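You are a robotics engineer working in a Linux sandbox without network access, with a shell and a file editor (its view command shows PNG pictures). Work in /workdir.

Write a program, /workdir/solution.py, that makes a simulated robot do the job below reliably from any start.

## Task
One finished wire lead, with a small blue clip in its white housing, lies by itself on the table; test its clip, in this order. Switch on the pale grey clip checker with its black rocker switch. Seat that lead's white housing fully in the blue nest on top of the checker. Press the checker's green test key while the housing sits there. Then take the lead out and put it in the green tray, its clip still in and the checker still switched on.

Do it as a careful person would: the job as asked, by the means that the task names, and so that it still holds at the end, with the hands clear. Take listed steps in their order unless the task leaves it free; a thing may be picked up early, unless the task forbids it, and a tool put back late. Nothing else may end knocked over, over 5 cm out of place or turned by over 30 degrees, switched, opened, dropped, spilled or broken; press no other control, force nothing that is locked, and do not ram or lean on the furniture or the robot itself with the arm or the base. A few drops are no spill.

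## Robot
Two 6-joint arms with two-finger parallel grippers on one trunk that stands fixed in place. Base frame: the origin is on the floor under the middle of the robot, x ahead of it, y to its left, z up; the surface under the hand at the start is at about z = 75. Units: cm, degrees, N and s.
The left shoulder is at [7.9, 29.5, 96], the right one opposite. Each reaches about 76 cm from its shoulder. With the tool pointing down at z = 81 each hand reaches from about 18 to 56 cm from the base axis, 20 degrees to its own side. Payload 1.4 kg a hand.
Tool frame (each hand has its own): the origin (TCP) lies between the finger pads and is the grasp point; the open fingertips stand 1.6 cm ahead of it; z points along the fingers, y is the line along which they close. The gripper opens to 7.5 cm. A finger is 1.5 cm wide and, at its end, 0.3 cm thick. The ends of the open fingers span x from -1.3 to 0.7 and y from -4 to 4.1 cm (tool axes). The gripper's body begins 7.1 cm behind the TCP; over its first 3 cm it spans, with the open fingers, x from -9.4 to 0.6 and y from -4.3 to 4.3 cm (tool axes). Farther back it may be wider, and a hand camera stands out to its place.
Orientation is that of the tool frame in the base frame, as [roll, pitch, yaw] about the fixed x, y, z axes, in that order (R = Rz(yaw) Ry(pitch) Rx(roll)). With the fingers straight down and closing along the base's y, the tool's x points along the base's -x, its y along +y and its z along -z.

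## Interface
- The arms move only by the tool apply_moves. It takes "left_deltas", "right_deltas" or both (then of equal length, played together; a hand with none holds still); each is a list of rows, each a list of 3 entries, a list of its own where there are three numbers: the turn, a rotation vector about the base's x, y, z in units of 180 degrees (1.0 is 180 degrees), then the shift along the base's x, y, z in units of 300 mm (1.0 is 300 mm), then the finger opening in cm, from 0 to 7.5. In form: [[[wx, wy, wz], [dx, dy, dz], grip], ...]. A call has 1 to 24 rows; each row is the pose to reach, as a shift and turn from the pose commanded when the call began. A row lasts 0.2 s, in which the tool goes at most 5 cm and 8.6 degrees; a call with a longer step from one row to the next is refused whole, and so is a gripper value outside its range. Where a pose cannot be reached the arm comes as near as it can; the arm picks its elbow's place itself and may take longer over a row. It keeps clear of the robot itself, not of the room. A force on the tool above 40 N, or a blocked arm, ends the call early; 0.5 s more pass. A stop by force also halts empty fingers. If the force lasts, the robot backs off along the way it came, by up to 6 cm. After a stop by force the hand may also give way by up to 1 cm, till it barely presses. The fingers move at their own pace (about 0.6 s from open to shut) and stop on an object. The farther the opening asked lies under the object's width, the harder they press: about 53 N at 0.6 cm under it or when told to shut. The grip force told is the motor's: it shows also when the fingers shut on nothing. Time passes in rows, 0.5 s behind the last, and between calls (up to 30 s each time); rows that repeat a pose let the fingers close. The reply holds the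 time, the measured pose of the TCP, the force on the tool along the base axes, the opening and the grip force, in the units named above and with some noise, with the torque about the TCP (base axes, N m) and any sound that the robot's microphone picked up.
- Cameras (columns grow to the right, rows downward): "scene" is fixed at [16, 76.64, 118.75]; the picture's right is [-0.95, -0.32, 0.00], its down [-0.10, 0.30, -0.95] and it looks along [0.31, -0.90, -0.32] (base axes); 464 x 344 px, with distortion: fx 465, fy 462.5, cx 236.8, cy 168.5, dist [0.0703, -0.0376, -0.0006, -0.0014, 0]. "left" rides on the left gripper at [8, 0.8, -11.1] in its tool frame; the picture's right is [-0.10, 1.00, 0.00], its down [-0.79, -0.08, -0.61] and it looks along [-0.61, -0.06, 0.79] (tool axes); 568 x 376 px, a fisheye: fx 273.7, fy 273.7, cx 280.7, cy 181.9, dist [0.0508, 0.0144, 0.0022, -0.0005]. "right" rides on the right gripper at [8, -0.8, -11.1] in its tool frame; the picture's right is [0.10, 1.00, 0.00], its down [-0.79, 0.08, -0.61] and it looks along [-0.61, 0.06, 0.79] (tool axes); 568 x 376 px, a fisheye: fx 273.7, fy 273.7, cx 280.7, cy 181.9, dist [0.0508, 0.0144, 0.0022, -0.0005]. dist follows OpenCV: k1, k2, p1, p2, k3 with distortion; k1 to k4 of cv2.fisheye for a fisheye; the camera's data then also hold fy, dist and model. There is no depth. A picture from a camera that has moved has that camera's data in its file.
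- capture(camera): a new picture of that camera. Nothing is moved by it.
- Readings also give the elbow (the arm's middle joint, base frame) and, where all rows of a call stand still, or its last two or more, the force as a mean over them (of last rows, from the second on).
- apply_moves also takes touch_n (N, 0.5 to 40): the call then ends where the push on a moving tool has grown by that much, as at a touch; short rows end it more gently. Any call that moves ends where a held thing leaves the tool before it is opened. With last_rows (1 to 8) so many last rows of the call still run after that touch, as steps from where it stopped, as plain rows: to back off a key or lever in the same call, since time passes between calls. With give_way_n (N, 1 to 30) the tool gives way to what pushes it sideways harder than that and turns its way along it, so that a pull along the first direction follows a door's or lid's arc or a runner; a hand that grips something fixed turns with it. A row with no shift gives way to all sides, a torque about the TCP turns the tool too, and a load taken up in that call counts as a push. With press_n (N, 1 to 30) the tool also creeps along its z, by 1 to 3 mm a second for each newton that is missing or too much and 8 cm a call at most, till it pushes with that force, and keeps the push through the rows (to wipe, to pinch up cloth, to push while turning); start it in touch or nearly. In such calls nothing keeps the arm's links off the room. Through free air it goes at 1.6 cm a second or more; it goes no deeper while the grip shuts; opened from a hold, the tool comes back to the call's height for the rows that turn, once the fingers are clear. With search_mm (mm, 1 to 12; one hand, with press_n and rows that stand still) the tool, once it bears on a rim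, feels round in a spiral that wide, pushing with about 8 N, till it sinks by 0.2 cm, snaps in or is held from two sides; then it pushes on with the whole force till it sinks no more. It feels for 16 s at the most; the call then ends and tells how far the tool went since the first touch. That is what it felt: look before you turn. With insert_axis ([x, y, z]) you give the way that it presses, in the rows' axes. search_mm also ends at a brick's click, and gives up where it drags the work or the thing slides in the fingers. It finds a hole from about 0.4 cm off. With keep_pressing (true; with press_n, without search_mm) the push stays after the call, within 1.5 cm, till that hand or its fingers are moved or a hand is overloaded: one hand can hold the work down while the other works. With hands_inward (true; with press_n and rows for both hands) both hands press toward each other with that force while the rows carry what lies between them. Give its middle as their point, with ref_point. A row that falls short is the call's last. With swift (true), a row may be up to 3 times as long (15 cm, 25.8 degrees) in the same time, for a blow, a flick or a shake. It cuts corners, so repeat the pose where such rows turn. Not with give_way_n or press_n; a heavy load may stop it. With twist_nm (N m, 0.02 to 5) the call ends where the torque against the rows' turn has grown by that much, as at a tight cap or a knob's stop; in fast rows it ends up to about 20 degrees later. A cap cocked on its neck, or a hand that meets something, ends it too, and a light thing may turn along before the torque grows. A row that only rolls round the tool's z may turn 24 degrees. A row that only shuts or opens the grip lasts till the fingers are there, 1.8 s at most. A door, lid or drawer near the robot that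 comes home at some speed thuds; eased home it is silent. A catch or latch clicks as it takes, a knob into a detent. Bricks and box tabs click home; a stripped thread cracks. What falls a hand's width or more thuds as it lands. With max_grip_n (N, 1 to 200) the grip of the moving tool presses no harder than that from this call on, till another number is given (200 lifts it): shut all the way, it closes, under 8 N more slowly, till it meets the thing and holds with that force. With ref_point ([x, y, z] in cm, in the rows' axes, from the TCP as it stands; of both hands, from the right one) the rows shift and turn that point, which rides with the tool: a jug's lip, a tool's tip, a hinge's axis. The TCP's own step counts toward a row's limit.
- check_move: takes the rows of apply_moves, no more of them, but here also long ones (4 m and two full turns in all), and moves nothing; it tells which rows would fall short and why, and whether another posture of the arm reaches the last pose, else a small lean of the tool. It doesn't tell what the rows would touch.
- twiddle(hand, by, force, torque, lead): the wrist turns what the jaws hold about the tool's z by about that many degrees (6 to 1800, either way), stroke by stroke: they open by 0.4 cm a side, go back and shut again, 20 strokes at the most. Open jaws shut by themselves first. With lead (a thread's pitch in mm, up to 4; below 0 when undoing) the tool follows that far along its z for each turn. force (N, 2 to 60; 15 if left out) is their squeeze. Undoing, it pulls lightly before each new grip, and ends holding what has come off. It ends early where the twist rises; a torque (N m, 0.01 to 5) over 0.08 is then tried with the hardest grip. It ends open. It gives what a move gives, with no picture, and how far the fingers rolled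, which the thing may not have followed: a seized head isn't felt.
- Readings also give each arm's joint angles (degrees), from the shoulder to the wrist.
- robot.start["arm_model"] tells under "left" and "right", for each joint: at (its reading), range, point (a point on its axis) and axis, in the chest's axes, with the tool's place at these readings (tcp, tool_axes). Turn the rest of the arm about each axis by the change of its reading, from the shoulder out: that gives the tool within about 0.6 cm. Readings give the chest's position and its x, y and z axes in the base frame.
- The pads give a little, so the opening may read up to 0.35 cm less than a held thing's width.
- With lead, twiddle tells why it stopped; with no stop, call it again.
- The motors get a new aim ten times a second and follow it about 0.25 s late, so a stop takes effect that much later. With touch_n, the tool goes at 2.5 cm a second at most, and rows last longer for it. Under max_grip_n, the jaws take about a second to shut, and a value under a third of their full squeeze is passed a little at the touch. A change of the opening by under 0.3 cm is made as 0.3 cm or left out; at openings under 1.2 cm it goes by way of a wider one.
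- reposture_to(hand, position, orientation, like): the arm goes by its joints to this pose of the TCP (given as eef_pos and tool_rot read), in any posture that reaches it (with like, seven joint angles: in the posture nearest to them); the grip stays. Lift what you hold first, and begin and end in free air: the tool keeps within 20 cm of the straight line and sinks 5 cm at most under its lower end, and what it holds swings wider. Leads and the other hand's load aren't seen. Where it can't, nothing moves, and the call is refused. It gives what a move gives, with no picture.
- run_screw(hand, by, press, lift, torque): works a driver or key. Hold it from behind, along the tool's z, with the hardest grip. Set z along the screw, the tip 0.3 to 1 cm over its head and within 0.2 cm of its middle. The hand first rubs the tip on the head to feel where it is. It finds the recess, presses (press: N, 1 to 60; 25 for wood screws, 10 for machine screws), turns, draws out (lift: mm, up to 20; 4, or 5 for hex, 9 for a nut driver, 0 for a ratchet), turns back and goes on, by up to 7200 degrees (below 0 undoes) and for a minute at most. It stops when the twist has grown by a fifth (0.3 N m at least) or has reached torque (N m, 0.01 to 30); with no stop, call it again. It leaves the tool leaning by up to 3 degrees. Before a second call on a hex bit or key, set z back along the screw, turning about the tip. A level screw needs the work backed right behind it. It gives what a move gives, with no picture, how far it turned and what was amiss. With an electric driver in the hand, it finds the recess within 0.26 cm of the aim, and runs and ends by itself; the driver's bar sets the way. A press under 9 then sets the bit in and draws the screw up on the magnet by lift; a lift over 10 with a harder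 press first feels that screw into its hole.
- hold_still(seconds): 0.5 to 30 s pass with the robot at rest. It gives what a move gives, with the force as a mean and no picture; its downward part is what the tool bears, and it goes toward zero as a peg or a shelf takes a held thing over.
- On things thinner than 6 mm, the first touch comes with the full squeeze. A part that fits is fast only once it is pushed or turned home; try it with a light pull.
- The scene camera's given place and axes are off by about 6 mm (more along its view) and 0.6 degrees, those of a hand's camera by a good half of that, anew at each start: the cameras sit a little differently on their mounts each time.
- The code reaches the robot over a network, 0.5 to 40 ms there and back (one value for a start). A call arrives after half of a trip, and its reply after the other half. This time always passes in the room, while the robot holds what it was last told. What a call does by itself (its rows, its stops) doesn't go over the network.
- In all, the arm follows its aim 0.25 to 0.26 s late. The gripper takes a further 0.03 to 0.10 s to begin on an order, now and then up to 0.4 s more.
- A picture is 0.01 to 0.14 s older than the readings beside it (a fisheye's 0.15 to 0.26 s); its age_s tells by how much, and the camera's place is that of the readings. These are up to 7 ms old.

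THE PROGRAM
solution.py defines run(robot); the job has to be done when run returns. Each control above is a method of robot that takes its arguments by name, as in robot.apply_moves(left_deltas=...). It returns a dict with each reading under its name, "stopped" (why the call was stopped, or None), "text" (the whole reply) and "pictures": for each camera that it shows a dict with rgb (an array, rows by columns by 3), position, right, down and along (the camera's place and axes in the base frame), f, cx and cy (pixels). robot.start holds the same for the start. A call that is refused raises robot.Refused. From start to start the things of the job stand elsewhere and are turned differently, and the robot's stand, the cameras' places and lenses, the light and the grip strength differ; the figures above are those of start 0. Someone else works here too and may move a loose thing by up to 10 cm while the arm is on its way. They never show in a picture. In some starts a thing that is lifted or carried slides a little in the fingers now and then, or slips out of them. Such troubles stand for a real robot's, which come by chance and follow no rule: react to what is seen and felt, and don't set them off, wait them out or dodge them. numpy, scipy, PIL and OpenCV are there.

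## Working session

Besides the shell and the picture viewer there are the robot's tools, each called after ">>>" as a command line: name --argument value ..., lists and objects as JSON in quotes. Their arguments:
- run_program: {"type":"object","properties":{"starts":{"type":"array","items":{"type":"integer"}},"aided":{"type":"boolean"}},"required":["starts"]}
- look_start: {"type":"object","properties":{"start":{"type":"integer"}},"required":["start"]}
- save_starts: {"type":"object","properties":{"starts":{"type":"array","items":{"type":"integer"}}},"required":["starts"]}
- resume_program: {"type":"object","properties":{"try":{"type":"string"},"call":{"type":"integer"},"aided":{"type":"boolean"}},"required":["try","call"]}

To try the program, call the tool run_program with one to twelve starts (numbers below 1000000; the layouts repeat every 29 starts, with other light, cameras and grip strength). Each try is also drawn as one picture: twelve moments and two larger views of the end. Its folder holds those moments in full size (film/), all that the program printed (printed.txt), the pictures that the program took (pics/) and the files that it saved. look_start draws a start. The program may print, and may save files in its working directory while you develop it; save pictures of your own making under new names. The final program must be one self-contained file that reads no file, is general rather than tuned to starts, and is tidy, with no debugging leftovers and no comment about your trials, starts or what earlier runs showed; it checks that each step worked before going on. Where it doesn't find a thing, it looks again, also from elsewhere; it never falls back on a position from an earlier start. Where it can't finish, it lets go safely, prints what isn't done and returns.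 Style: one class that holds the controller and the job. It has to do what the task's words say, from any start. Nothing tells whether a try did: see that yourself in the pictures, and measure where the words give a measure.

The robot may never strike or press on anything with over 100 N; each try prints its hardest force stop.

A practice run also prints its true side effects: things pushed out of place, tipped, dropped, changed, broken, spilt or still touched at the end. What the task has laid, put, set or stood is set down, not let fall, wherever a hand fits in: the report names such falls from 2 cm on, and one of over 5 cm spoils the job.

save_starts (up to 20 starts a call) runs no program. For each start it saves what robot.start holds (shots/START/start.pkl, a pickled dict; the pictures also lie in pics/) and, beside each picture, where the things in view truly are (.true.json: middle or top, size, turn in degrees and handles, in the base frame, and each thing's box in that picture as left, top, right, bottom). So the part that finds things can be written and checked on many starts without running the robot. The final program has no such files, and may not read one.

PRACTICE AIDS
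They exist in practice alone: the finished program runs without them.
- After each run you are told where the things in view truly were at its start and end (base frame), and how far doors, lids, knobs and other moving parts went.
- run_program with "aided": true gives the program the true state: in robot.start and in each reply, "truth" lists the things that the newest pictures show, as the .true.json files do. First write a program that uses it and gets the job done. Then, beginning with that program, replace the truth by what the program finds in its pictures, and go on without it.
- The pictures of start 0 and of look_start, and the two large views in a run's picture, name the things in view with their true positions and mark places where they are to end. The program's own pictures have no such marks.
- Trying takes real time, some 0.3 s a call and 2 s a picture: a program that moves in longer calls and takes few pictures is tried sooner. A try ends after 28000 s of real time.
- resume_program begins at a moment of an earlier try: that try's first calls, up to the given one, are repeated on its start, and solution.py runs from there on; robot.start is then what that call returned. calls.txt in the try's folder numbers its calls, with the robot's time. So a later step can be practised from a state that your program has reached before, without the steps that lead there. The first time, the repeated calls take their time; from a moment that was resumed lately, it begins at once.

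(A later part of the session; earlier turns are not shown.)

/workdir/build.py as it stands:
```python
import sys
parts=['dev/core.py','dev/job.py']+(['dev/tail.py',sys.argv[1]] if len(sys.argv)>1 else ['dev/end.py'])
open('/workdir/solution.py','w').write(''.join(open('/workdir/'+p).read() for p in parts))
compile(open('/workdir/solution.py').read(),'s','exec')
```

```bash
cd /workdir && cat dev/job.py; cat dev/full.py
```

```text
# ---------------------------------------------------------------- the job

class ClipTest:
    """Drives the two arms and does the job. A step that fails raises RuntimeError."""

    def __init__(self, robot):
        self.robot = robot
        self.arms = [read_arm(robot.start, hand) for hand in HANDS]
        self.checker = self.tray = self.lead = None  # where each was last seen
        self.free_place = None
        self.sightings, self.lit = [], set()
        self.surveyed = self.seated = self.tested = self.in_tray = False
        for arm in self.arms:
            self.learn_mount(read_view(robot.start["pictures"][arm.name], arm))

    # ------------------------------------------------------------ controller

    def tool(self, arm):
        return tool_pose(arm, arm.q)

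    def other(self, arm):
        return self.arms[arm is self.arms[0]]

    def room(self, arm, *tools):
        return min(joint_room(arm, joints_for(arm, tool)) for tool in tools)

    def reach(self, arm, tool):
        q = joints_for(arm, tool)
        if joint_room(arm, q) < 1:
            raise RuntimeError(f"the {arm.name} arm cannot reach")
        return q

    def send(self, arm, aims):
        """Plays joint aims, one a row."""
        arm.parked = False
        for at in range(0, len(aims), 24):
            start, part = forward(arm, arm.aim), aims[at:at + 24]
            rows = [[(Rotation.from_matrix(tool[:3, :3] @ start[:3, :3].T).as_rotvec() / np.pi).tolist(),
                     ((tool[:3, 3] - start[:3, 3]) / 30).tolist(), arm.grip] for tool in (forward(arm, q) for q in part)]
            reply = self.robot.apply_moves(**{arm.name + "_deltas": rows})
            for each in self.arms:
                each.q, each.opening = read_joints(each, reply), reply[each.name + "_gripper_width"]
            arm.aim = arm.q if reply["stopped"] else part[-1]
            for each in self.arms:
                if each.held is not None and each.opening < HOUSING[1]:
                    self.lead, each.held = self.tool(each) @ each.held, None
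                    raise RuntimeError("the lead slipped out of the fingers")
            if reply["stopped"]:
                raise RuntimeError(reply["stopped"])

    def follow(self, arm, goals, loads=np.zeros((1, 6)), hold=0):
        """Takes the joints through goals; each aim leads its goal by the friction that holds the joint back."""
        before = np.array([arm.q] * 3 + goals)[:-3]
        aims = list(goals + PLAY * np.tanh((goals - before) / 0.15) + loads)
        arm.load = loads[-1]
        self.send(arm, aims + aims[-1:] * hold)

    def slide(self, arm, tool, step=1.2):
        """Moves the tool along a straight line, slowing toward its end."""
        start = self.tool(arm)
        way = difference(start, tool)
        count = int(2.1 * (np.linalg.norm(way / (1, 1, 1, 3, 3, 3)) / step) ** 0.8) + 1
        shares = np.sin(np.pi / 2 * np.arange(1, count + 1) / count)
        self.follow(arm, [self.reach(arm, nudged(start, way * share)) for share in shares])

    def settle(self, arm, tool, within):
        """Works the joints through their friction until the fingertips are at their place."""
        for _ in range(8):
            miss = difference(self.tool(arm) @ pose(FINGERTIP), tool @ pose(FINGERTIP))
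            if np.linalg.norm(miss[:3]) < within and np.linalg.norm(miss[3:]) < 1:
                return
            self.slide(arm, tool)

    def push(self, arm, point, *stages):
        """Goes through stages: a pose, the force that a point of the tool is to exert there, and a number of rows.

        The joints are soft, so each is aimed past its goal by as much as that force bends it."""
        goals, loads = [arm.q], [arm.load]
        for tool, force, rows in stages:
            goal = self.reach(arm, tool)
            load = np.degrees(force @ np.degrees(jacobian(arm, goal, point)[:3]) / STIFFNESS)
            goals += list(np.linspace(goals[-1], goal, rows + 1)[1:])
            loads += list(np.linspace(loads[-1], load, rows + 1)[1:])
        self.follow(arm, goals[1:], np.array(loads[1:]))

    def route(self, arm, start, end, splits=2):
        """Joint goals from one free pose to another, by a way that doesn't sag toward the table."""
        tools = [tool_pose(arm, q) for q in np.linspace(start, end, 41)]
        heights = np.array([lowest(tool) for tool in tools])
        sag = min(heights[0], heights[-1], TABLE + 12) - heights.min()
        if sag > 1 and splits:
            via = joints_for(arm, shifted(tools[heights.argmin()], (sag + 2) * Z))
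            if joint_room(arm, via) > 1:
                return self.route(arm, start, via, splits - 1) + self.route(arm, via, end, splits - 1)
        steps = np.array([difference(a, b) for a, b in zip(tools, tools[1:])])
        count = int(40 * max(np.linalg.norm(steps[:, :3], axis=1).max() / 3.3, np.linalg.norm(steps[:, 3:], axis=1).max() / 6)) + 3
        even = np.arange(1, count + 1) / count
        return list(start + (even / 2 + (1 - np.cos(np.pi * even)) / 4)[:, None] * (end - start))

    def travel(self, arm, tool):
        self.follow(arm, self.route(arm, arm.q, self.reach(arm, tool)), hold=1)

    def go(self, arm, tool):
        """Travels to a pose once the other arm is out of the way."""
        self.park(self.other(arm))
        self.travel(arm, tool)

    def park(self, arm):
        if not arm.parked:
            self.travel(arm, pose(arm.base + (22, 2 * arm.side, 2), facing(0, 0)))
            arm.parked = True

    def back_off(self, arm, distance):
        self.slide(arm, self.tool(arm) @ pose(-distance * Z))

    def set_grip(self, arm, opening):
        if arm.grip != opening:
            arm.grip = opening
            self.send(arm, [arm.aim] * 3)

    def grasp(self, arm, housing):
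        """Shuts the fingers on a housing whose pose is known."""
        held = centred(inverse(self.tool(arm)) @ housing)
        self.set_grip(arm, 0.0)
        if abs(arm.opening - 2 * HOUSING[1]) > 0.4:
            self.set_grip(arm, AJAR)
            raise RuntimeError("the fingers missed the housing")
        arm.held = held

    def release(self, arm):
        self.lead, arm.held = self.tool(arm) @ arm.held, None
        self.set_grip(arm, AJAR)

    def look(self, arm):
        view = read_view(self.robot.capture(camera=arm.name)["pictures"][arm.name], arm)
        self.learn_mount(view)
        return view

    # ------------------------------------------------------------ finding things

    def learn_mount(self, view):
        arm = view.arm
        if arm.mount_share < 0.85 and view.opening > 6:
            mount, share = fit_mount(view, arm.mount)
            if share > max(arm.mount_share, 0.5):
                arm.mount, arm.mount_share = mount, share

    def search(self, name, find, arm, near=None):
        """Looks at one place after another, the last known one first, until find gives something."""
        start = arm.base if near is None else near[:3, 3]
        places = sorted(SEARCH_PLACES, key=lambda point: np.linalg.norm(point - start[:2]))
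        for point in ([] if near is None else [start]) + places:
            point = np.array([*point[:2], TABLE])
            views = [(each, viewpoint(each, point, 36, slant, heading(point - each.base) / 2))
                     for each in (arm, self.other(arm)) for slant in (10, 20, 35, 50)]
            for each, tool in [view for view in views if self.room(*view) > 8][:1]:
                self.go(each, tool)
                found = find(self.look(each))
                if found is not None:
                    return found
        raise RuntimeError(f"the {name} is not to be seen")

    def sight_checker(self, view, rough=True):
        """Looks for the checker where it was last, then all over the picture."""
        fit = None if self.checker is None else fit_checker(view, self.checker, self.lit, rough)
        fit = fit or first(fit_checker(view, spot, self.lit, True) for spot in spot_checker(view, TABLE_AREA))
        if fit:
            self.checker = camera_pose(view) @ fit.pose
        return fit

    def check_checker(self, arm):
        """Sights the checker anew from where the arm is; gives the picture."""
        view, before = self.look(arm), self.checker
        if not self.sight_checker(view, rough=False):
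            self.back_off(arm, 5)
            self.search("checker", self.sight_checker, arm, before)
            raise RuntimeError("the checker was lost from view")
        if np.linalg.norm(self.checker[:3, 3] - before[:3, 3]) > 1.5:
            raise RuntimeError("the checker has moved")
        return view

    def sight_lead(self, view):
        spots = list(spot_housings(view, TABLE_AREA, TABLE + 0.6))
        if self.lead is not None:
            spots.sort(key=lambda spot: np.linalg.norm(spot[:3, 3] - self.lead[:3, 3]))
        yaws = [end + yaw for end in (0, 180) for yaw in range(-20, 21, 5)]
        return first(fit_lying_housing(view, level(spot, TABLE + HOUSING[2]), 5, yaws) for spot in spots)

    def sight_held(self, view, guess, reach):
        housing = fit_held_housing(view, guess, reach)
        if housing is None:
            raise RuntimeError("the housing is not to be seen in the fingers")
        return housing

    def check_held(self, view):
        """Sees anew how the housing lies in the camera's own hand."""
        tool = self.tool(view.arm)
        view.arm.held = centred(inverse(tool) @ self.sight_held(view, tool @ view.arm.held, 12))

    def calibrate(self, arm, count=5):
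        """Sees the checker from postures that differ widely and finds the errors of the arm's readings."""
        target = place(self.checker, KEY_TOP / 2)
        tools = [viewpoint(arm, target, distance, slant, heading(target - arm.base) + yaw, roll)
                 for distance, slant, yaw, roll in product((22, 30, 40), (30, 45, 60), (-35, 0, 35), (-60, 0, 60))]
        postures = [joints_for(arm, tool) for tool in tools if lowest(tool) > TABLE + 11
                    and place(inverse(self.checker) @ tool, HULL)[:, 0].max() < 3]
        postures = np.array([q for q in postures if joint_room(arm, q) > 10])
        taken = [postures.mean(0)]
        for _ in range(2 * count):
            q = postures[np.linalg.norm(postures[:, None] - taken, axis=2).min(1).argmax()]
            taken.append(q)
            self.go(arm, tool_pose(arm, q))
            view = self.look(arm)
            fit = self.sight_checker(view)
            if fit:
                self.sightings.append((view, fit))
                self.solve_calibration()
            if sum(view.arm is arm for view, _ in self.sightings) >= count:
                return
        raise RuntimeError("the checker is not seen well enough")

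    def solve_calibration(self):
        spread = np.r_[np.tile([2, 2, 2, 2, 2, 4, 0.5, 0.5, 0.5], 2)]

        def misses(values):
            for arm, own in zip(self.arms, values[:18].reshape(2, 9)):
                arm.offsets, arm.shift = own[:6], own[6:]
            self.checker = pose((*values[18:20], TABLE + NEST_HEIGHT), turn(2, values[20]))
            return np.concatenate([values[:18] / spread] + [
                difference(self.checker, camera_pose(view) @ fit.pose) / np.sqrt(np.diag(fit.covariance) + np.repeat((0.01, 0.06), 3))
                for view, fit in self.sightings])

        start = np.r_[np.zeros(18), self.checker[:2, 3], heading(self.checker[:3, 0])]
        return misses(least_squares(misses, start, loss="soft_l1", f_scale=2).x)

    # ------------------------------------------------------------ planning

    def can_seat(self, arm, held):
        tools = [self.checker @ housing @ inverse(held) for housing in (SEATED, entering(arm.side, 0.4 * X, 1))]
        return self.room(arm, *tools) > 3 and place(tools[0], HULL[2:])[:, 2].min() > TABLE + 2.8

    def laying(self, arm, held, tray):
        """The tool's poses in a tray's frame: high over it, low over it, and where the lead is let go; or None."""
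        for tool in filter(clears_tray, layings(held)):
            inward = -np.sign(place(tool @ held, NOSE)[0]) * X
            way = [shifted(tool, inward + 5 * Z), shifted(tool, inward + 0.8 * Z), tool]
            if self.room(arm, *tray @ way) > 8:
                return way

    def holder(self):
        """The arm that is to work at the nest: if possible one that can also reach the tray."""
        held = inverse(rear_grip())
        return max(self.arms, key=lambda arm: (self.can_seat(arm, held), -np.linalg.norm(self.tray[:3, 3] - arm.base)))

    def picking(self):
        """The arm and the grip with which to pick the lead up."""
        arm = self.holder()
        grips = [nose_grip(tilt) for tilt in (10, 20, 30, 40)] + [reversed_nose_grip(tilt) for tilt in (15, 30, 40)]
        for arm, grip in product((arm, self.other(arm)) if self.tested else (self.other(arm), arm), grips):
            if self.room(arm, self.lead @ grip, shifted(self.lead @ grip, 8 * Z)) > 8:
                return arm, grip
        raise RuntimeError("the lead lies out of reach")

    def meeting_place(self, giver, taker, grip):
        """A pose of the housing in free air at which both arms have room."""
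        def room(housing):
            tools = {giver.name: housing @ inverse(giver.held), taker.name: housing @ grip}
            if min(place(housing, WIRE_END)[2], *map(lowest, tools.values())) < TABLE + 9:
                return -1
            return min(min(self.room(arm, tools[arm.name], tools[arm.name] @ pose(-9 * Z)),
                           2 * arm.side * place(tools[arm.name], -WRIST_TO_TCP)[1]) for arm in self.arms)

        places = (pose((x, 0, TABLE + height), turn(2, yaw) @ turn(1, pitch) @ turn(0, roll)) for height, yaw, pitch, x, roll
                  in product((16, 26), range(0, 360, 30), (70, 50, 30, 0), (42, 36), range(0, 360, 20)))
        best = max(places, key=lambda housing: min(room(housing), 14))
        if room(best) < 3:
            raise RuntimeError("the hands cannot meet")
        return best

    # ------------------------------------------------------------ steps

    def survey(self):
        left, right = self.arms
        self.sightings = []
        self.search("checker", self.sight_checker, left)
        self.calibrate(left)
        self.tray = self.search("green tray", find_tray, left)
        self.calibrate(right)
        self.surveyed = True

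    def press(self, arm, spot, force):
        """Presses a spot of the checker with the shut fingertips and reads the lamps."""
        options = [(each, grip_at(spot, facing(tilt, -each.side * yaw)))
                   for each in (arm, self.other(arm)) for tilt in (48, 55, 62) for yaw in (0, 15)]
        arm, grip = max(options, key=lambda option: min(self.room(option[0], self.checker @ option[1]), 12))

        def above(height, back=0):
            return self.checker @ shifted(grip, (-back, 0, height))

        self.go(arm, above(6, 4))
        self.check_checker(arm)
        self.set_grip(arm, 0.0)
        self.slide(arm, above(2.2))
        self.check_checker(arm)
        self.settle(arm, above(0.7), 0.15)
        self.push(arm, FINGERTIP, (above(-0.1), 0 * Z, 3), (above(-0.3), -force * Z, 3), (above(-0.3), -force * Z, 2))
        self.push(arm, FINGERTIP, (above(-0.1), 0 * Z, 2), (above(1.5), 0 * Z, 2))
        self.slide(arm, above(6, 4))
        self.lit = lit_lamps(self.check_checker(arm), self.checker)

    def switch_on(self):
        self.press(self.arms[1], ROCKER_AT + (0, -0.65, 0.67), 4)
        if "power" not in self.lit:
            raise RuntimeError("the power lamp stays dark")

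    def pick_up(self):
        arm = self.holder()
        self.lead = self.search("lead", self.sight_lead, arm if self.tested else self.other(arm), self.lead)
        if self.free_place is None:
            self.free_place = level(self.lead @ pose((NOSE + WIRE_END) / 2), TABLE - TRAY_FLOOR)
        arm, grip = self.picking()

        def sight(height):
            lead = fit_lying_housing(self.look(arm), level(self.lead, height + HOUSING[2]), 24)
            if lead is None:
                raise RuntimeError("the lead is no longer where it was")
            self.lead = lead

        self.go(arm, shifted(self.lead @ grip, 6 * Z))
        self.set_grip(arm, AJAR)
        sight(TABLE)
        self.slide(arm, shifted(self.lead @ grip, 2 * Z))
        sight(TABLE)
        for _ in range(3):
            self.settle(arm, shifted(self.lead @ grip, 0.6 * Z), 0.15)
            self.push(arm, FINGERTIP, (shifted(self.lead @ grip, -0.3 * Z), -0.5 * Z, 4), (shifted(self.lead @ grip, -0.3 * Z), -1.5 * Z, 2))
            sight(place(self.tool(arm), FINGERTIP)[2])
            miss = place(inverse(self.lead) @ self.tool(arm), FINGERTIP) - place(grip, FINGERTIP)
            if abs(miss[0]) < 0.2 and abs(miss[1]) < 0.4:
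                break
        self.grasp(arm, self.lead)
        self.slide(arm, shifted(self.lead @ grip, 8 * Z))

    def hand_over(self, giver):
        taker = self.other(giver)
        grip = rear_grip() if inverse(giver.held)[2, 3] > 0 else reversed_nose_grip(8)
        self.go(giver, self.meeting_place(giver, taker, grip) @ inverse(giver.held))
        housing = expected = self.tool(giver) @ giver.held
        self.set_grip(taker, AJAR)
        self.travel(taker, housing @ grip @ pose(-9 * Z))
        for back in (4, 1.5):
            self.slide(taker, housing @ grip @ pose(-back * Z))
            housing = self.sight_held(self.look(taker), pose(housing[:3, 3], expected[:3, :3]), 24)
        self.settle(taker, housing @ grip, 0.12)
        self.grasp(taker, housing)
        self.release(giver)
        self.back_off(giver, 8)

    def seat(self, arm):
        """Leans the housing on a corner of its nose, feels that into a corner of the mouth, then rights it."""
        signs = np.array([1, arm.side, 1])

        def tool(corner, lean):
            return self.checker @ entering(arm.side, np.array(corner), lean) @ inverse(arm.held)

        def push(*stages):
            self.push(arm, place(arm.held, NOSE), *[(tool(corner, lean), self.checker[:3, :3] @ (signs * force), rows)
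                                                    for corner, lean, force, rows in stages])
            return signs * place(inverse(self.checker) @ self.tool(arm) @ arm.held, signs * HOUSING) - (*MOUTH, 0)

        self.go(arm, tool((-2, -0.25, 6), 1))
        self.check_held(self.check_checker(arm))
        self.slide(arm, tool((-0.6, -0.25, 1.8), 1))
        self.check_held(self.check_checker(arm))
        self.settle(arm, tool((-0.6, -0.25, 0.5), 1), 0.13)
        x, y, z = push(((-0.6, -0.25, -0.2), 1, (0, 0, 0), 3), ((-0.6, -0.25, -0.2), 1, (0, 0, -1), 1),
                       ((0.4, -0.25, -0.3), 1, (0.5, 0, -1.5), 7))
        x, y, z = push(((x, y, z), 1, (0.3, 0, -1.5), 1), ((x, 0.25, z - 0.2), 1, (0.3, 2.5, -1.5), 5),
                       ((x, 0.15, z - 0.5), 0, (0.5, 1.5, -2), 6))
        if z < -0.7:
            home = (x - 0.05, np.clip(y, -0.1, 0), -NEST_DEPTH)
            x, y, z = push((home, 0, (0, 0, -3), 3), (home, 0, (0, 0, -6), 3), (home, 0, (0, 0, -6), 1), (home, 0, (0, 0, -0.5), 2))
        if z > 0.4 - NEST_DEPTH:
            push(((x, y, z), 0, (0, 0, 0), 2), ((x, y, 2), 0, (0, 0, 0), 5))
            raise RuntimeError("the housing did not enter the nest")
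        self.release(arm)
        self.seated = True
        self.back_off(arm, 7)

    def test(self):
        self.press(self.holder(), KEY_TOP, 6)
        self.tested = "pass" in self.lit
        if not self.tested:
            self.take_out()
            raise RuntimeError("the pass lamp stays dark")

    def take_out(self):
        arm, grip = self.holder(), SEATED @ rear_grip() @ pose((-0.1, 0, -0.05))
        self.go(arm, self.checker @ shifted(grip, (-5, 0, 5)))
        self.set_grip(arm, AJAR)
        self.check_checker(arm)
        self.slide(arm, self.checker @ shifted(grip, (-1.5, 0, 2.5)))
        self.check_checker(arm)
        self.slide(arm, self.checker @ shifted(grip, 0.7 * Z))
        self.settle(arm, self.checker @ grip, 0.15)
        self.seated = False
        self.grasp(arm, self.checker @ SEATED)
        self.slide(arm, shifted(self.tool(arm), 2.5 * Z), 0.5)
        self.slide(arm, shifted(self.tool(arm), (-2, 0, 5)))

    def lay_down(self, arm, low, laid):
        """Slides the nose to its place, feels for the ground and lets go just over it."""
        self.settle(arm, low, 0.3)
        self.push(arm, place(arm.held, NOSE), (shifted(low, -0.3 * Z), 0 * Z, 1), (shifted(laid, 0.4 * Z), 0 * Z, 4),
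                  (shifted(laid, -0.1 * Z), -Z / 2, 3))
        self.slide(arm, shifted(self.tool(arm), 0.3 * Z))
        self.release(arm)
        self.slide(arm, shifted(low, 4 * Z))

    def set_aside(self, arm):
        """Lays the lead back on the table where it was first found."""
        way = self.laying(arm, arm.held, self.free_place)
        if way is None:
            raise RuntimeError("there is no place to lay the lead")
        self.go(arm, self.free_place @ way[0])
        self.lay_down(arm, *self.free_place @ way[1:])

    def put_in_tray(self, arm):
        self.tray = self.search("green tray", find_tray, arm, self.tray)
        way = self.laying(arm, arm.held, self.tray)
        if way is None:
            return self.hand_over(arm)
        self.go(arm, self.tray @ way[0])
        tray = fit_tray(self.look(arm), self.tray)
        if tray is None:
            raise RuntimeError("the green tray is no longer where it was")
        self.tray = tray
        self.lay_down(arm, *tray @ way[1:])

        def inspect(view):
            tray = find_tray(view)
            return tray if tray is None else holds_housing(view, tray)

        self.in_tray = self.search("green tray", inspect, arm, self.tray)

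    def advance(self):
        """Takes the step that the state of the job calls for."""
        arm = first(arm for arm in self.arms if arm.held is not None)
        if not self.surveyed:
            self.survey()
        elif "power" not in self.lit and arm is None:
            self.switch_on()
        elif self.seated:
            self.take_out() if self.tested else self.test()
        elif arm is None:
            self.pick_up()
        elif self.tested:
            self.put_in_tray(arm)
        elif self.can_seat(arm, arm.held):
            self.seat(arm)
        else:
            self.hand_over(arm)

    def withdraw(self):
        for arm in self.arms:
            if not arm.parked:
                self.back_off(arm, 5)

    def run(self):
        for _ in range(14):
            try:
                self.advance()
            except RuntimeError as trouble:
                print("Trying again:", trouble)
                self.withdraw()
            if self.in_tray:
                break
        for arm in self.arms:
            self.park(arm)
def experiment(robot):
    j = Dev(robot); j.run(); j.log('END', j.in_tray)
```

```bash
cd /workdir && cat dev/tail.py; cat dev/util.py; cat dev/t_lying.py; cat dev/mkset.py; cat dev/e9.py; cat dev/t_plan.py; ls /tmp/*.pkl; ls runs | tail -20
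```

```text
# ================================================================ dev only
import sys, pickle, time, traceback, os
np.set_printoptions(precision=2, suppress=True, linewidth=220)
class Tee:
    def __init__(s): s.f = open('log.txt', 'w')
    def write(s, t): s.f.write(t); s.f.flush()
    def flush(s): pass
class Rec:
    """records all calls"""
    def __init__(s, robot):
        s.r = robot; s.start = robot.start; s.Refused = robot.Refused; s.n = 0; s.npic = 0; s.f = open('rec.pkl', 'wb'); s.truth = {}; s.last = dict(robot.start)
        s.keep('start', {}, robot.start)
    def keep(s, name, kw, rep):
        d = dict(rep); d.pop('arm_model', None) if name != 'start' else 0
        d['pictures'] = {k: {**p, 'rgb': cv2.imencode('.png', np.asarray(p['rgb']))[1]} for k, p in rep.get('pictures', {}).items()}
        pickle.dump((name, kw, d), s.f); s.f.flush(); s.last.update(rep)
        for t in rep.get('truth') or []: s.truth[t['name']] = t
    def __getattr__(s, name):
        def call(**kw):
            rep = getattr(s.r, name)(**kw); s.n += 1; s.keep(name, kw, rep)
            if rep.get('stopped'): print('STOPPED', s.n, rep['text'])
            return rep
        return call
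FITS = []
def _overlay(v, in_camera, edges, masked, label, size=150):
    e, p, n = draw_outline(v, in_camera, edges, masked)
    if not len(p): p = v.middle[None]
    c = (p.min(0) + p.max(0)) / 2; w = max((p.max(0) - p.min(0)).max() * 1.2 + 25, 60); z = 2 * size / w
    M = np.array([[z, 0, size - c[0] * z], [0, z, size - c[1] * z]])
    o = cv2.warpAffine(((v.linear / np.percentile(v.linear, 99.7)).clip(0, 1) ** (1 / 2.4) * 255).astype(np.uint8), M, (2 * size, 2 * size), flags=cv2.INTER_CUBIC)
    for a in p * z + M[:, 2]: cv2.circle(o, tuple((a * 16).astype(int)), 16, (255, 0, 255), -1, cv2.LINE_AA, 4)
    cv2.putText(o, label, (3, 14), 0, 0.45, (255, 255, 0), 1)
    return o
_fit_outline = fit_outline
def fit_outline(sights, guess, spread, reaches, prior=None, masked=True):
    fit = _fit_outline(sights, guess, spread, reaches, prior, masked)
    for v, to_camera, shape in sights:
        ic = to_camera @ fit.pose
        os.makedirs('fits', exist_ok=True)
        cv2.imwrite(f'fits/{len(FITS):03d}.png', _overlay(v, ic, shape(inverse(ic)[:3, 3]), masked, f'{len(FITS)} c{getattr(v, "call", 0)} {v.arm.name[0]} {fit.share:.2f}')[..., ::-1]); FITS.append(1)
    return fit
def P(T): return f'{T[:3, 3]} {Rotation.from_matrix(T[:3, :3]).as_euler("xyz", degrees=True).round(1)}'
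class Dev(ClipTest):
    def log(s, *a): print(f'[{s.robot.n} {s.robot.last["clock"]:.0f}s f{len(FITS)}]', *a)
    def look(s, arm):
        v = super().look(arm); v.call = s.robot.n; return v
    def advance(s):
        s.save(f'{s.robot.n + s.base:03d}', quiet=True); return super().advance()
    base = 0
    def true(s, name):
        t = s.robot.truth.get(name); return t and (t.get('centre', t.get('top')), t.get('yaw'), t.get('tilt'), t.get('now'))
    def save(s, tag, quiet=False):
        st = {k: v for k, v in vars(s).items() if k not in ('robot', 'sightings')}
        pickle.dump(st, open(f'state_{tag}.pkl', 'wb')); quiet or s.log('SAVED', tag)
    @classmethod
    def load(cls, robot, path):
        s = cls.__new__(cls); vars(s).update(pickle.load(open(path, 'rb'))); s.robot = robot; s.sightings = []; return s
def _wrap(name):
    f = getattr(ClipTest, name)
    def g(s, *a, **k):
        r = f(s, *a, **k); note(s, name, a, r); return r
    setattr(Dev, name, g)
def note(s, name, a, r):
    arm = a[0] if a and hasattr(a[0], 'q') else None; lead = s.true('finished wire lead') or ''
    if name == 'settle': s.log('  settled', (s.tool(arm) @ pose(FINGERTIP))[:3, 3] - (a[1] @ pose(FINGERTIP))[:3, 3])
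    elif name == 'push':
        at = place(inverse(s.checker) @ s.tool(arm), a[1]); s.log('  pushed', at if abs(at[:2]).max() < 7 else place(s.tool(arm), a[1]), s.robot.last[arm.name + '_ft_force'])
    elif name == 'check_checker': s.log('  checker', P(s.checker))
    elif name == 'sight_held': s.log('  held', difference(a[1], r), lead)
    elif name == 'search': s.log('  found', a[0], P(r) if isinstance(r, np.ndarray) else r if isinstance(r, np.bool_) else '')
    elif name == 'grasp': s.log('  grasped', arm.name, arm.opening, place(inverse(arm.held), FINGERTIP), lead)
    elif name in ('laying', 'meeting_place'): s.log('  ' + name, r is not None and P(r[-1] if name == 'laying' else r))
    elif name == 'picking': s.log('  picking', r[0].name, P(r[1]))
    elif name == 'calibrate': s.log('  calibrated', arm.name, arm.offsets, arm.shift, arm.mount[:3, 3], round(arm.mount_share, 2), abs(s.solve_calibration()[18:]).max().round(1))
    else: s.log(name.upper(), s.lit, lead)
for _n in 'settle push check_checker sight_held search grasp laying meeting_place picking calibrate survey switch_on pick_up hand_over seat test take_out put_in_tray set_aside withdraw'.split(): _wrap(_n)
def run(robot):
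    out = sys.stdout; sys.stdout = Tee(); t = time.time()
    try: experiment(Rec(robot))
    except Exception:
        traceback.print_exc(file=sys.stdout); print(traceback.format_exc()[-400:], file=out)
    print('real time', round(time.time() - t)); sys.stdout = out
import sys,pickle,json,glob,time; sys.path[:0]=['/workdir','/workdir/dev']
from core import *
from mont import mont
np.set_printoptions(precision=2,suppress=True,linewidth=220)
def pview(r,h,start):
    arm=read_arm(start,h); arm.q=backward(arm,read_tool(r,h)); arm.opening=r[h+'_gripper_width']
    return read_view(r['pictures'][h],arm)
def rgb(v): return (v.linear**(1/2.2)*255).clip(0,255).astype(np.uint8)
def overlay(v,in_camera,edges,size=200,zoom=None,masked=True,label=None):
    e,p,n=draw_outline(v,in_camera,edges,masked)
    if not len(p): return cv2.resize(rgb(v),(size*2,size*2))
    c=(p.min(0)+p.max(0))/2; w=max((p.max(0)-p.min(0)).max()*1.2+10,40); z=zoom or 2*size/w
    M=np.array([[z,0,size-c[0]*z],[0,z,size-c[1]*z]])
    o=cv2.warpAffine(((v.linear/np.percentile(v.linear,99.5)).clip(0,1)**(1/2.4)*255).astype(np.uint8),M,(2*size,2*size),flags=cv2.INTER_CUBIC)
    for a in p*z+M[:,2]: cv2.circle(o,tuple((a*16).astype(int)),20,(255,0,255),-1,cv2.LINE_AA,4)
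    if label: cv2.putText(o,label,(3,14),0,0.45,(255,255,0),1)
    return o
from replay import records
import copy
def views(run,state):
    """all captured views of a run with the calibration of a saved state"""
    st=pickle.load(open(state,'rb')); arms={a.name:a for a in st['arms']}; out={}; last={}
    for i,(n,kw,r) in enumerate(records(run)):
        if 'left_eef_pos' in r: last=r
        if n=='capture':
            h=kw['camera']; a=arms[h]; a.q=read_joints(a,last); a.opening=last[h+'_gripper_width']
            v=read_view(r['pictures'][h],a); v.truth={t['name']:t for t in r.get('truth') or []}; v.reply=last; v.tools={k:tool_pose(b,read_joints(b,last)) for k,b in arms.items()}; out[i]=v
    return st,out
def P(T): return f'{T[:3, 3]} {Rotation.from_matrix(T[:3, :3]).as_euler("xyz", degrees=True).round(1)}'
import sys; sys.path.insert(0,'/workdir/dev')
from util import *
from multiprocessing import Pool
S=pickle.load(open('/tmp/lying.pkl','rb'))
def plain(eye): return box_outline(eye, pose(), BODY, 0.02, ANY, 10)
def ridge(view,h):
    pts=np.array([[(x,y,-0.1) for x in np.linspace(-2,-3.2,7)] for y in np.linspace(-.9,.9,13)])
    px=project(view,place(inverse(camera_pose(view))@h,pts))
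    c=(sample(view.log,px)@(0,1,-1)).mean(1)
    return c[3:-3].max()-max(c[0],c[-1])
def one(s):
    kind,run,call,v,g=s
    if kind=='tray':
        sp=list(spot_housings(v,around(g[:3,3],10),TABLE+1))
        if not sp: return kind,run,call,None
        sp=level(sp[0],TABLE+.8); ref=inverse(g)@sp; want=g[:3,0]*np.sign(ref[0,3]); g=sp
    else: want=g[:3,0]
    h,share=fit_standing(v,g,plain,24 if 'near' in kind else 5,range(-20,21,5) if 'near' in kind else range(-90,90,10),0.05,(3,2,1.5))
    if h[:3,0]@want<0: h=h@pose(rotation=turn(2,180))
    r=[share,ridge(v,h),ridge(v,h@pose(rotation=turn(2,180)))]
    return kind,run,call,r,overlay(v,inverse(camera_pose(v))@h,plain(inverse(inverse(camera_pose(v))@h)[:3,3]),75,label=f'{r[0]:.2f} {r[1]:.2f} {r[2]:.2f}')
R=Pool(8).map(one,S)
for kind in ('up_far','up_near','down_far','down_near','tray'):
    rr=[r for r in R if r[0]==kind]; ok=[r for r in rr if r[3]]
    A=np.array([r[3] for r in ok])
    print(kind,len(rr),len(ok),*[np.percentile(A,q,axis=0) for q in (0,10,50,90,100)])
mont([r[4] for r in R if r[3] and (r[0].startswith('down') or r[0]=='tray')][:43]+[r[4] for r in R if r[0]=='up_far'][:5],12,'/workdir/pics/v.png')
"""builds /tmp/lying.pkl: (kind, run, call, view, guess) for lying housings"""
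import sys,glob,re,pickle; sys.path.insert(0,'/workdir/dev')
from util import *
out=[]
for d in sorted(glob.glob('/workdir/runs/01[89]_*')+glob.glob('/workdir/runs/02[02]_*')):
    log=open(d+'/log.txt').read().splitlines(); st,V=views(d,sorted(glob.glob(d+'/state_*'))[-1])
    k=0
    for i,l in enumerate(log):
        m=re.match(r'\[(\d+) .*found lead \[(.*?)\] \[(.*?)\]',l)
        if m:
            c=int(m[1]); g=pose(np.array(m[2].split(),float),turn(2,float(m[3].split()[2])))
            end=next(int(x[1:].split()[0]) for x in log[i:] if 'grasped' in x)
            for call in V:
                if c<=call<end: out.append((('down' if k else 'up')+('_far' if call==c else '_near'),d.split('/')[-1],call,V[call],g))
            k+=1
    if log[-2].endswith('True'):
        v=V[max(V)]; t=find_tray(v)
        if t is not None: out.append(('tray',d.split('/')[-1],max(V),v,t))
pickle.dump(out,open('/tmp/lying.pkl','wb')); print(len(out))
def experiment(robot):
    global fit_lying_housing
    j = Dev(robot); j.survey(); j.switch_on(); j.pick_up()
    g = first(a for a in j.arms if a.held is not None); j.hand_over(g); h = j.other(g)
    j.set_aside(h); j.log('laid', P(j.lead))
    known = level(j.lead, TABLE + 0.4)
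    def fit_lying_housing(view, guess, reach, yaws=range(-20, 21, 5)):
        if guess[:3, 0] @ known[:3, 0] < 0: guess = guess @ pose(rotation=turn(2, 180))
        if np.linalg.norm(guess[:3, 3] - known[:3, 3]) > 4: return None
        housing, share = fit_standing(view, guess, lambda eye: box_outline(eye, np.eye(4), HOUSING, 0.02, ANY, 10), reach, range(-20, 21, 5), 0.05, (3, 2, 1.5))
        j.log('   lying', P(housing), share)
        return housing
    def press(s, arm, spot, force):
        ClipTest.press(s, arm, spot, force); s.log('LAMPS', s.lit)
    Dev.press = press
    for _ in range(4):
        try: j.advance()
        except RuntimeError as e: print('Trying again:', e); j.withdraw()
        if j.tested: break
import sys,pickle,time; sys.path.insert(0,'/workdir'); import os; os.chdir('/tmp')
from solution import *
lay=pickle.load(open('/workdir/dev/layouts.pkl','rb'))
def rise(w,held): return w and round(np.degrees(np.arcsin(-(w[-1]@held)[2,0])))
for s,(c,t,yaw) in enumerate(lay):
    st=pickle.load(open(f'/workdir/shots/{s}/start.pkl','rb'))
    j=ClipTest.__new__(ClipTest); j.arms=[read_arm(st,h) for h in HANDS]; j.tested=False
    j.checker=pose(c+(23.5,7.7,5.3)); j.tray=pose(t,turn(2,yaw)); j.lead=pose(c)
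    R,N=inverse(rear_grip()),inverse(reversed_nose_grip(8))
    print(s,[j.can_seat(a,R) for a in j.arms],[rise(j.laying(a,h,j.tray),h) for h in (R,N) for a in j.arms],end=' | ' if s%2==0 else '\n')
/tmp/c0.pkl
/tmp/c1.pkl
/tmp/lying.pkl
019_start24
019_start25
019_start26
020_start1003
020_start123456
020_start20455
020_start222222
020_start31337
020_start345678
020_start48211
020_start500001
020_start50500
020_start654321
020_start77777
020_start999998
021_start2
021_start27
021_start28
022_start2
022_start28
```

```bash
cd /workdir && python3 build.py dev/full.py && time python3 dev/t_plan.py; cat summ.py | head -30; cat endpics.py
```

```text
0 [np.True_, np.True_] [50, None, -1, None] | 1 [np.True_, np.True_] [35, 19, 0, 3]
2 [np.True_, np.True_] [11, 50, 0, 15] | 3 [False, np.True_] [58, None, 3, None]
4 [np.True_, np.True_] [5, 13, 0, 6] | 5 [np.True_, np.True_] [19, 21, 0, None]
6 [np.True_, np.True_] [5, 21, 0, 0] | 7 [np.True_, np.True_] [5, 40, 0, 0]
8 [np.True_, np.True_] [11, 58, 0, 8] | 9 [np.True_, np.True_] [30, 32, 0, 11]
10 [np.True_, np.True_] [11, 55, 0, 18] | 11 [np.True_, np.True_] [5, 52, 0, -3]
12 [np.True_, np.True_] [20, 43, 0, 6] | 13 [np.True_, np.True_] [16, 5, 0, 0]
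14 [np.True_, np.True_] [5, 33, 0, 1] | 15 [np.True_, np.True_] [35, 19, 0, 3]
16 [np.True_, np.True_] [5, 14, 0, 1] | 17 [np.True_, np.True_] [5, 55, 0, 14]
18 [np.True_, False] [30, None, 0, None] | 19 [np.True_, np.True_] [5, 64, 0, 12]
20 [np.True_, np.True_] [5, 55, 0, 14] | 21 [np.True_, np.True_] [60, 69, -3, 28]
22 [np.True_, np.True_] [40, None, 0, None] | 23 [np.True_, np.True_] [10, 11, 0, 1]
24 [np.True_, np.True_] [28, 69, 5, None] | 25 [np.True_, np.True_] [5, 60, 0, 21]
26 [np.True_, False] [14, None, 0, None] | 27 [np.True_, np.True_] [11, 64, 0, 26]
28 [np.True_, np.True_] [35, 55, 0, 11] | import sys,glob,re
for d in sorted(glob.glob(f'/workdir/runs/{sys.argv[1]}_*'),key=lambda s:int(s.split('start')[-1])):
    out=[]
    for l in open(d+'/log.txt'):
        m=re.match(r'\[(\d+) (\d+)s f\d+\] ([A-Z_]+)',l)
        if m and m[3]!='WITHDRAW': out.append(f'{m[3].lower()}@{m[1]}')
        elif l.startswith(('Trying','STOPPED','Traceback','Not done')): out.append('<'+l.strip().replace('Trying again: ','')[:60]+'>')
        elif l.startswith('real'): out.append(l.strip())
        if m and m[3]=='END': out.append(l.split()[-1]+' '+m[2]+'s')
    print(d.split('_')[-1],' '.join(out))
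"""endpics.py RUNNO: crop of the tray in the last captured picture of each start"""
import sys,glob; sys.path.insert(0,'/workdir/dev')
from util import *
imgs=[]
for d in sorted(glob.glob(f'/workdir/runs/{sys.argv[1]}_*'),key=lambda s:int(s.split('start')[-1])):
    st,V=views(d,sorted(glob.glob(d+'/state_*'))[-1]); v=V[max(V)]; t=find_tray(v)
    if t is None: t=st['tray']
    g=np.stack(np.meshgrid(np.arange(-11,11,.05),np.arange(7,-7,-.05),[0.]),-1)[:,:,0]
    px=project(v,place(inverse(camera_pose(v))@t,g)); o=sample(rgb(v),px,cv2.INTER_CUBIC); cv2.putText(o,d.split('_')[-1],(3,16),0,0.55,(255,255,0),2); imgs.append(o)
mont(imgs,4,'/workdir/pics/p.png')
real	0m20.279s
user	0m20.232s
sys	0m0.096s
```

View /workdir/start0/pics/000_scene.png

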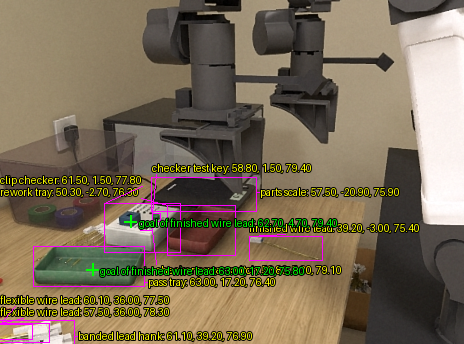

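```bash
cd /workdir && python3 endpics.py 018 && cp pics/p.png pics/p018.png && python3 endpics.py 019 && cp pics/p.png pics/p019.png && python3 endpics.py 020 && cp pics/p.png pics/p020.png; python3 - <<'E'
import cv2,numpy as np
a=[cv2.imread(f'/workdir/pics/p0{n}.png') for n in (18,19,20)]
print([x.shape for x in a])
cv2.imwrite('/workdir/pics/p.png',cv2.resize(np.vstack(a),None,fx=.75,fy=.75,interpolation=cv2.INTER_AREA))
print([(s,s%29) for s in (1003, 20455, 31337, 48211, 50500, 77777, 123456, 222222, 345678, 500001, 654321, 999998)])
E
```

```text
[(840, 1760, 3), (840, 1760, 3), (840, 1760, 3)]
[(1003, 17), (20455, 10), (31337, 17), (48211, 13), (50500, 11), (77777, 28), (123456, 3), (222222, 24), (345678, 27), (500001, 12), (654321, 23), (999998, 20)]
```

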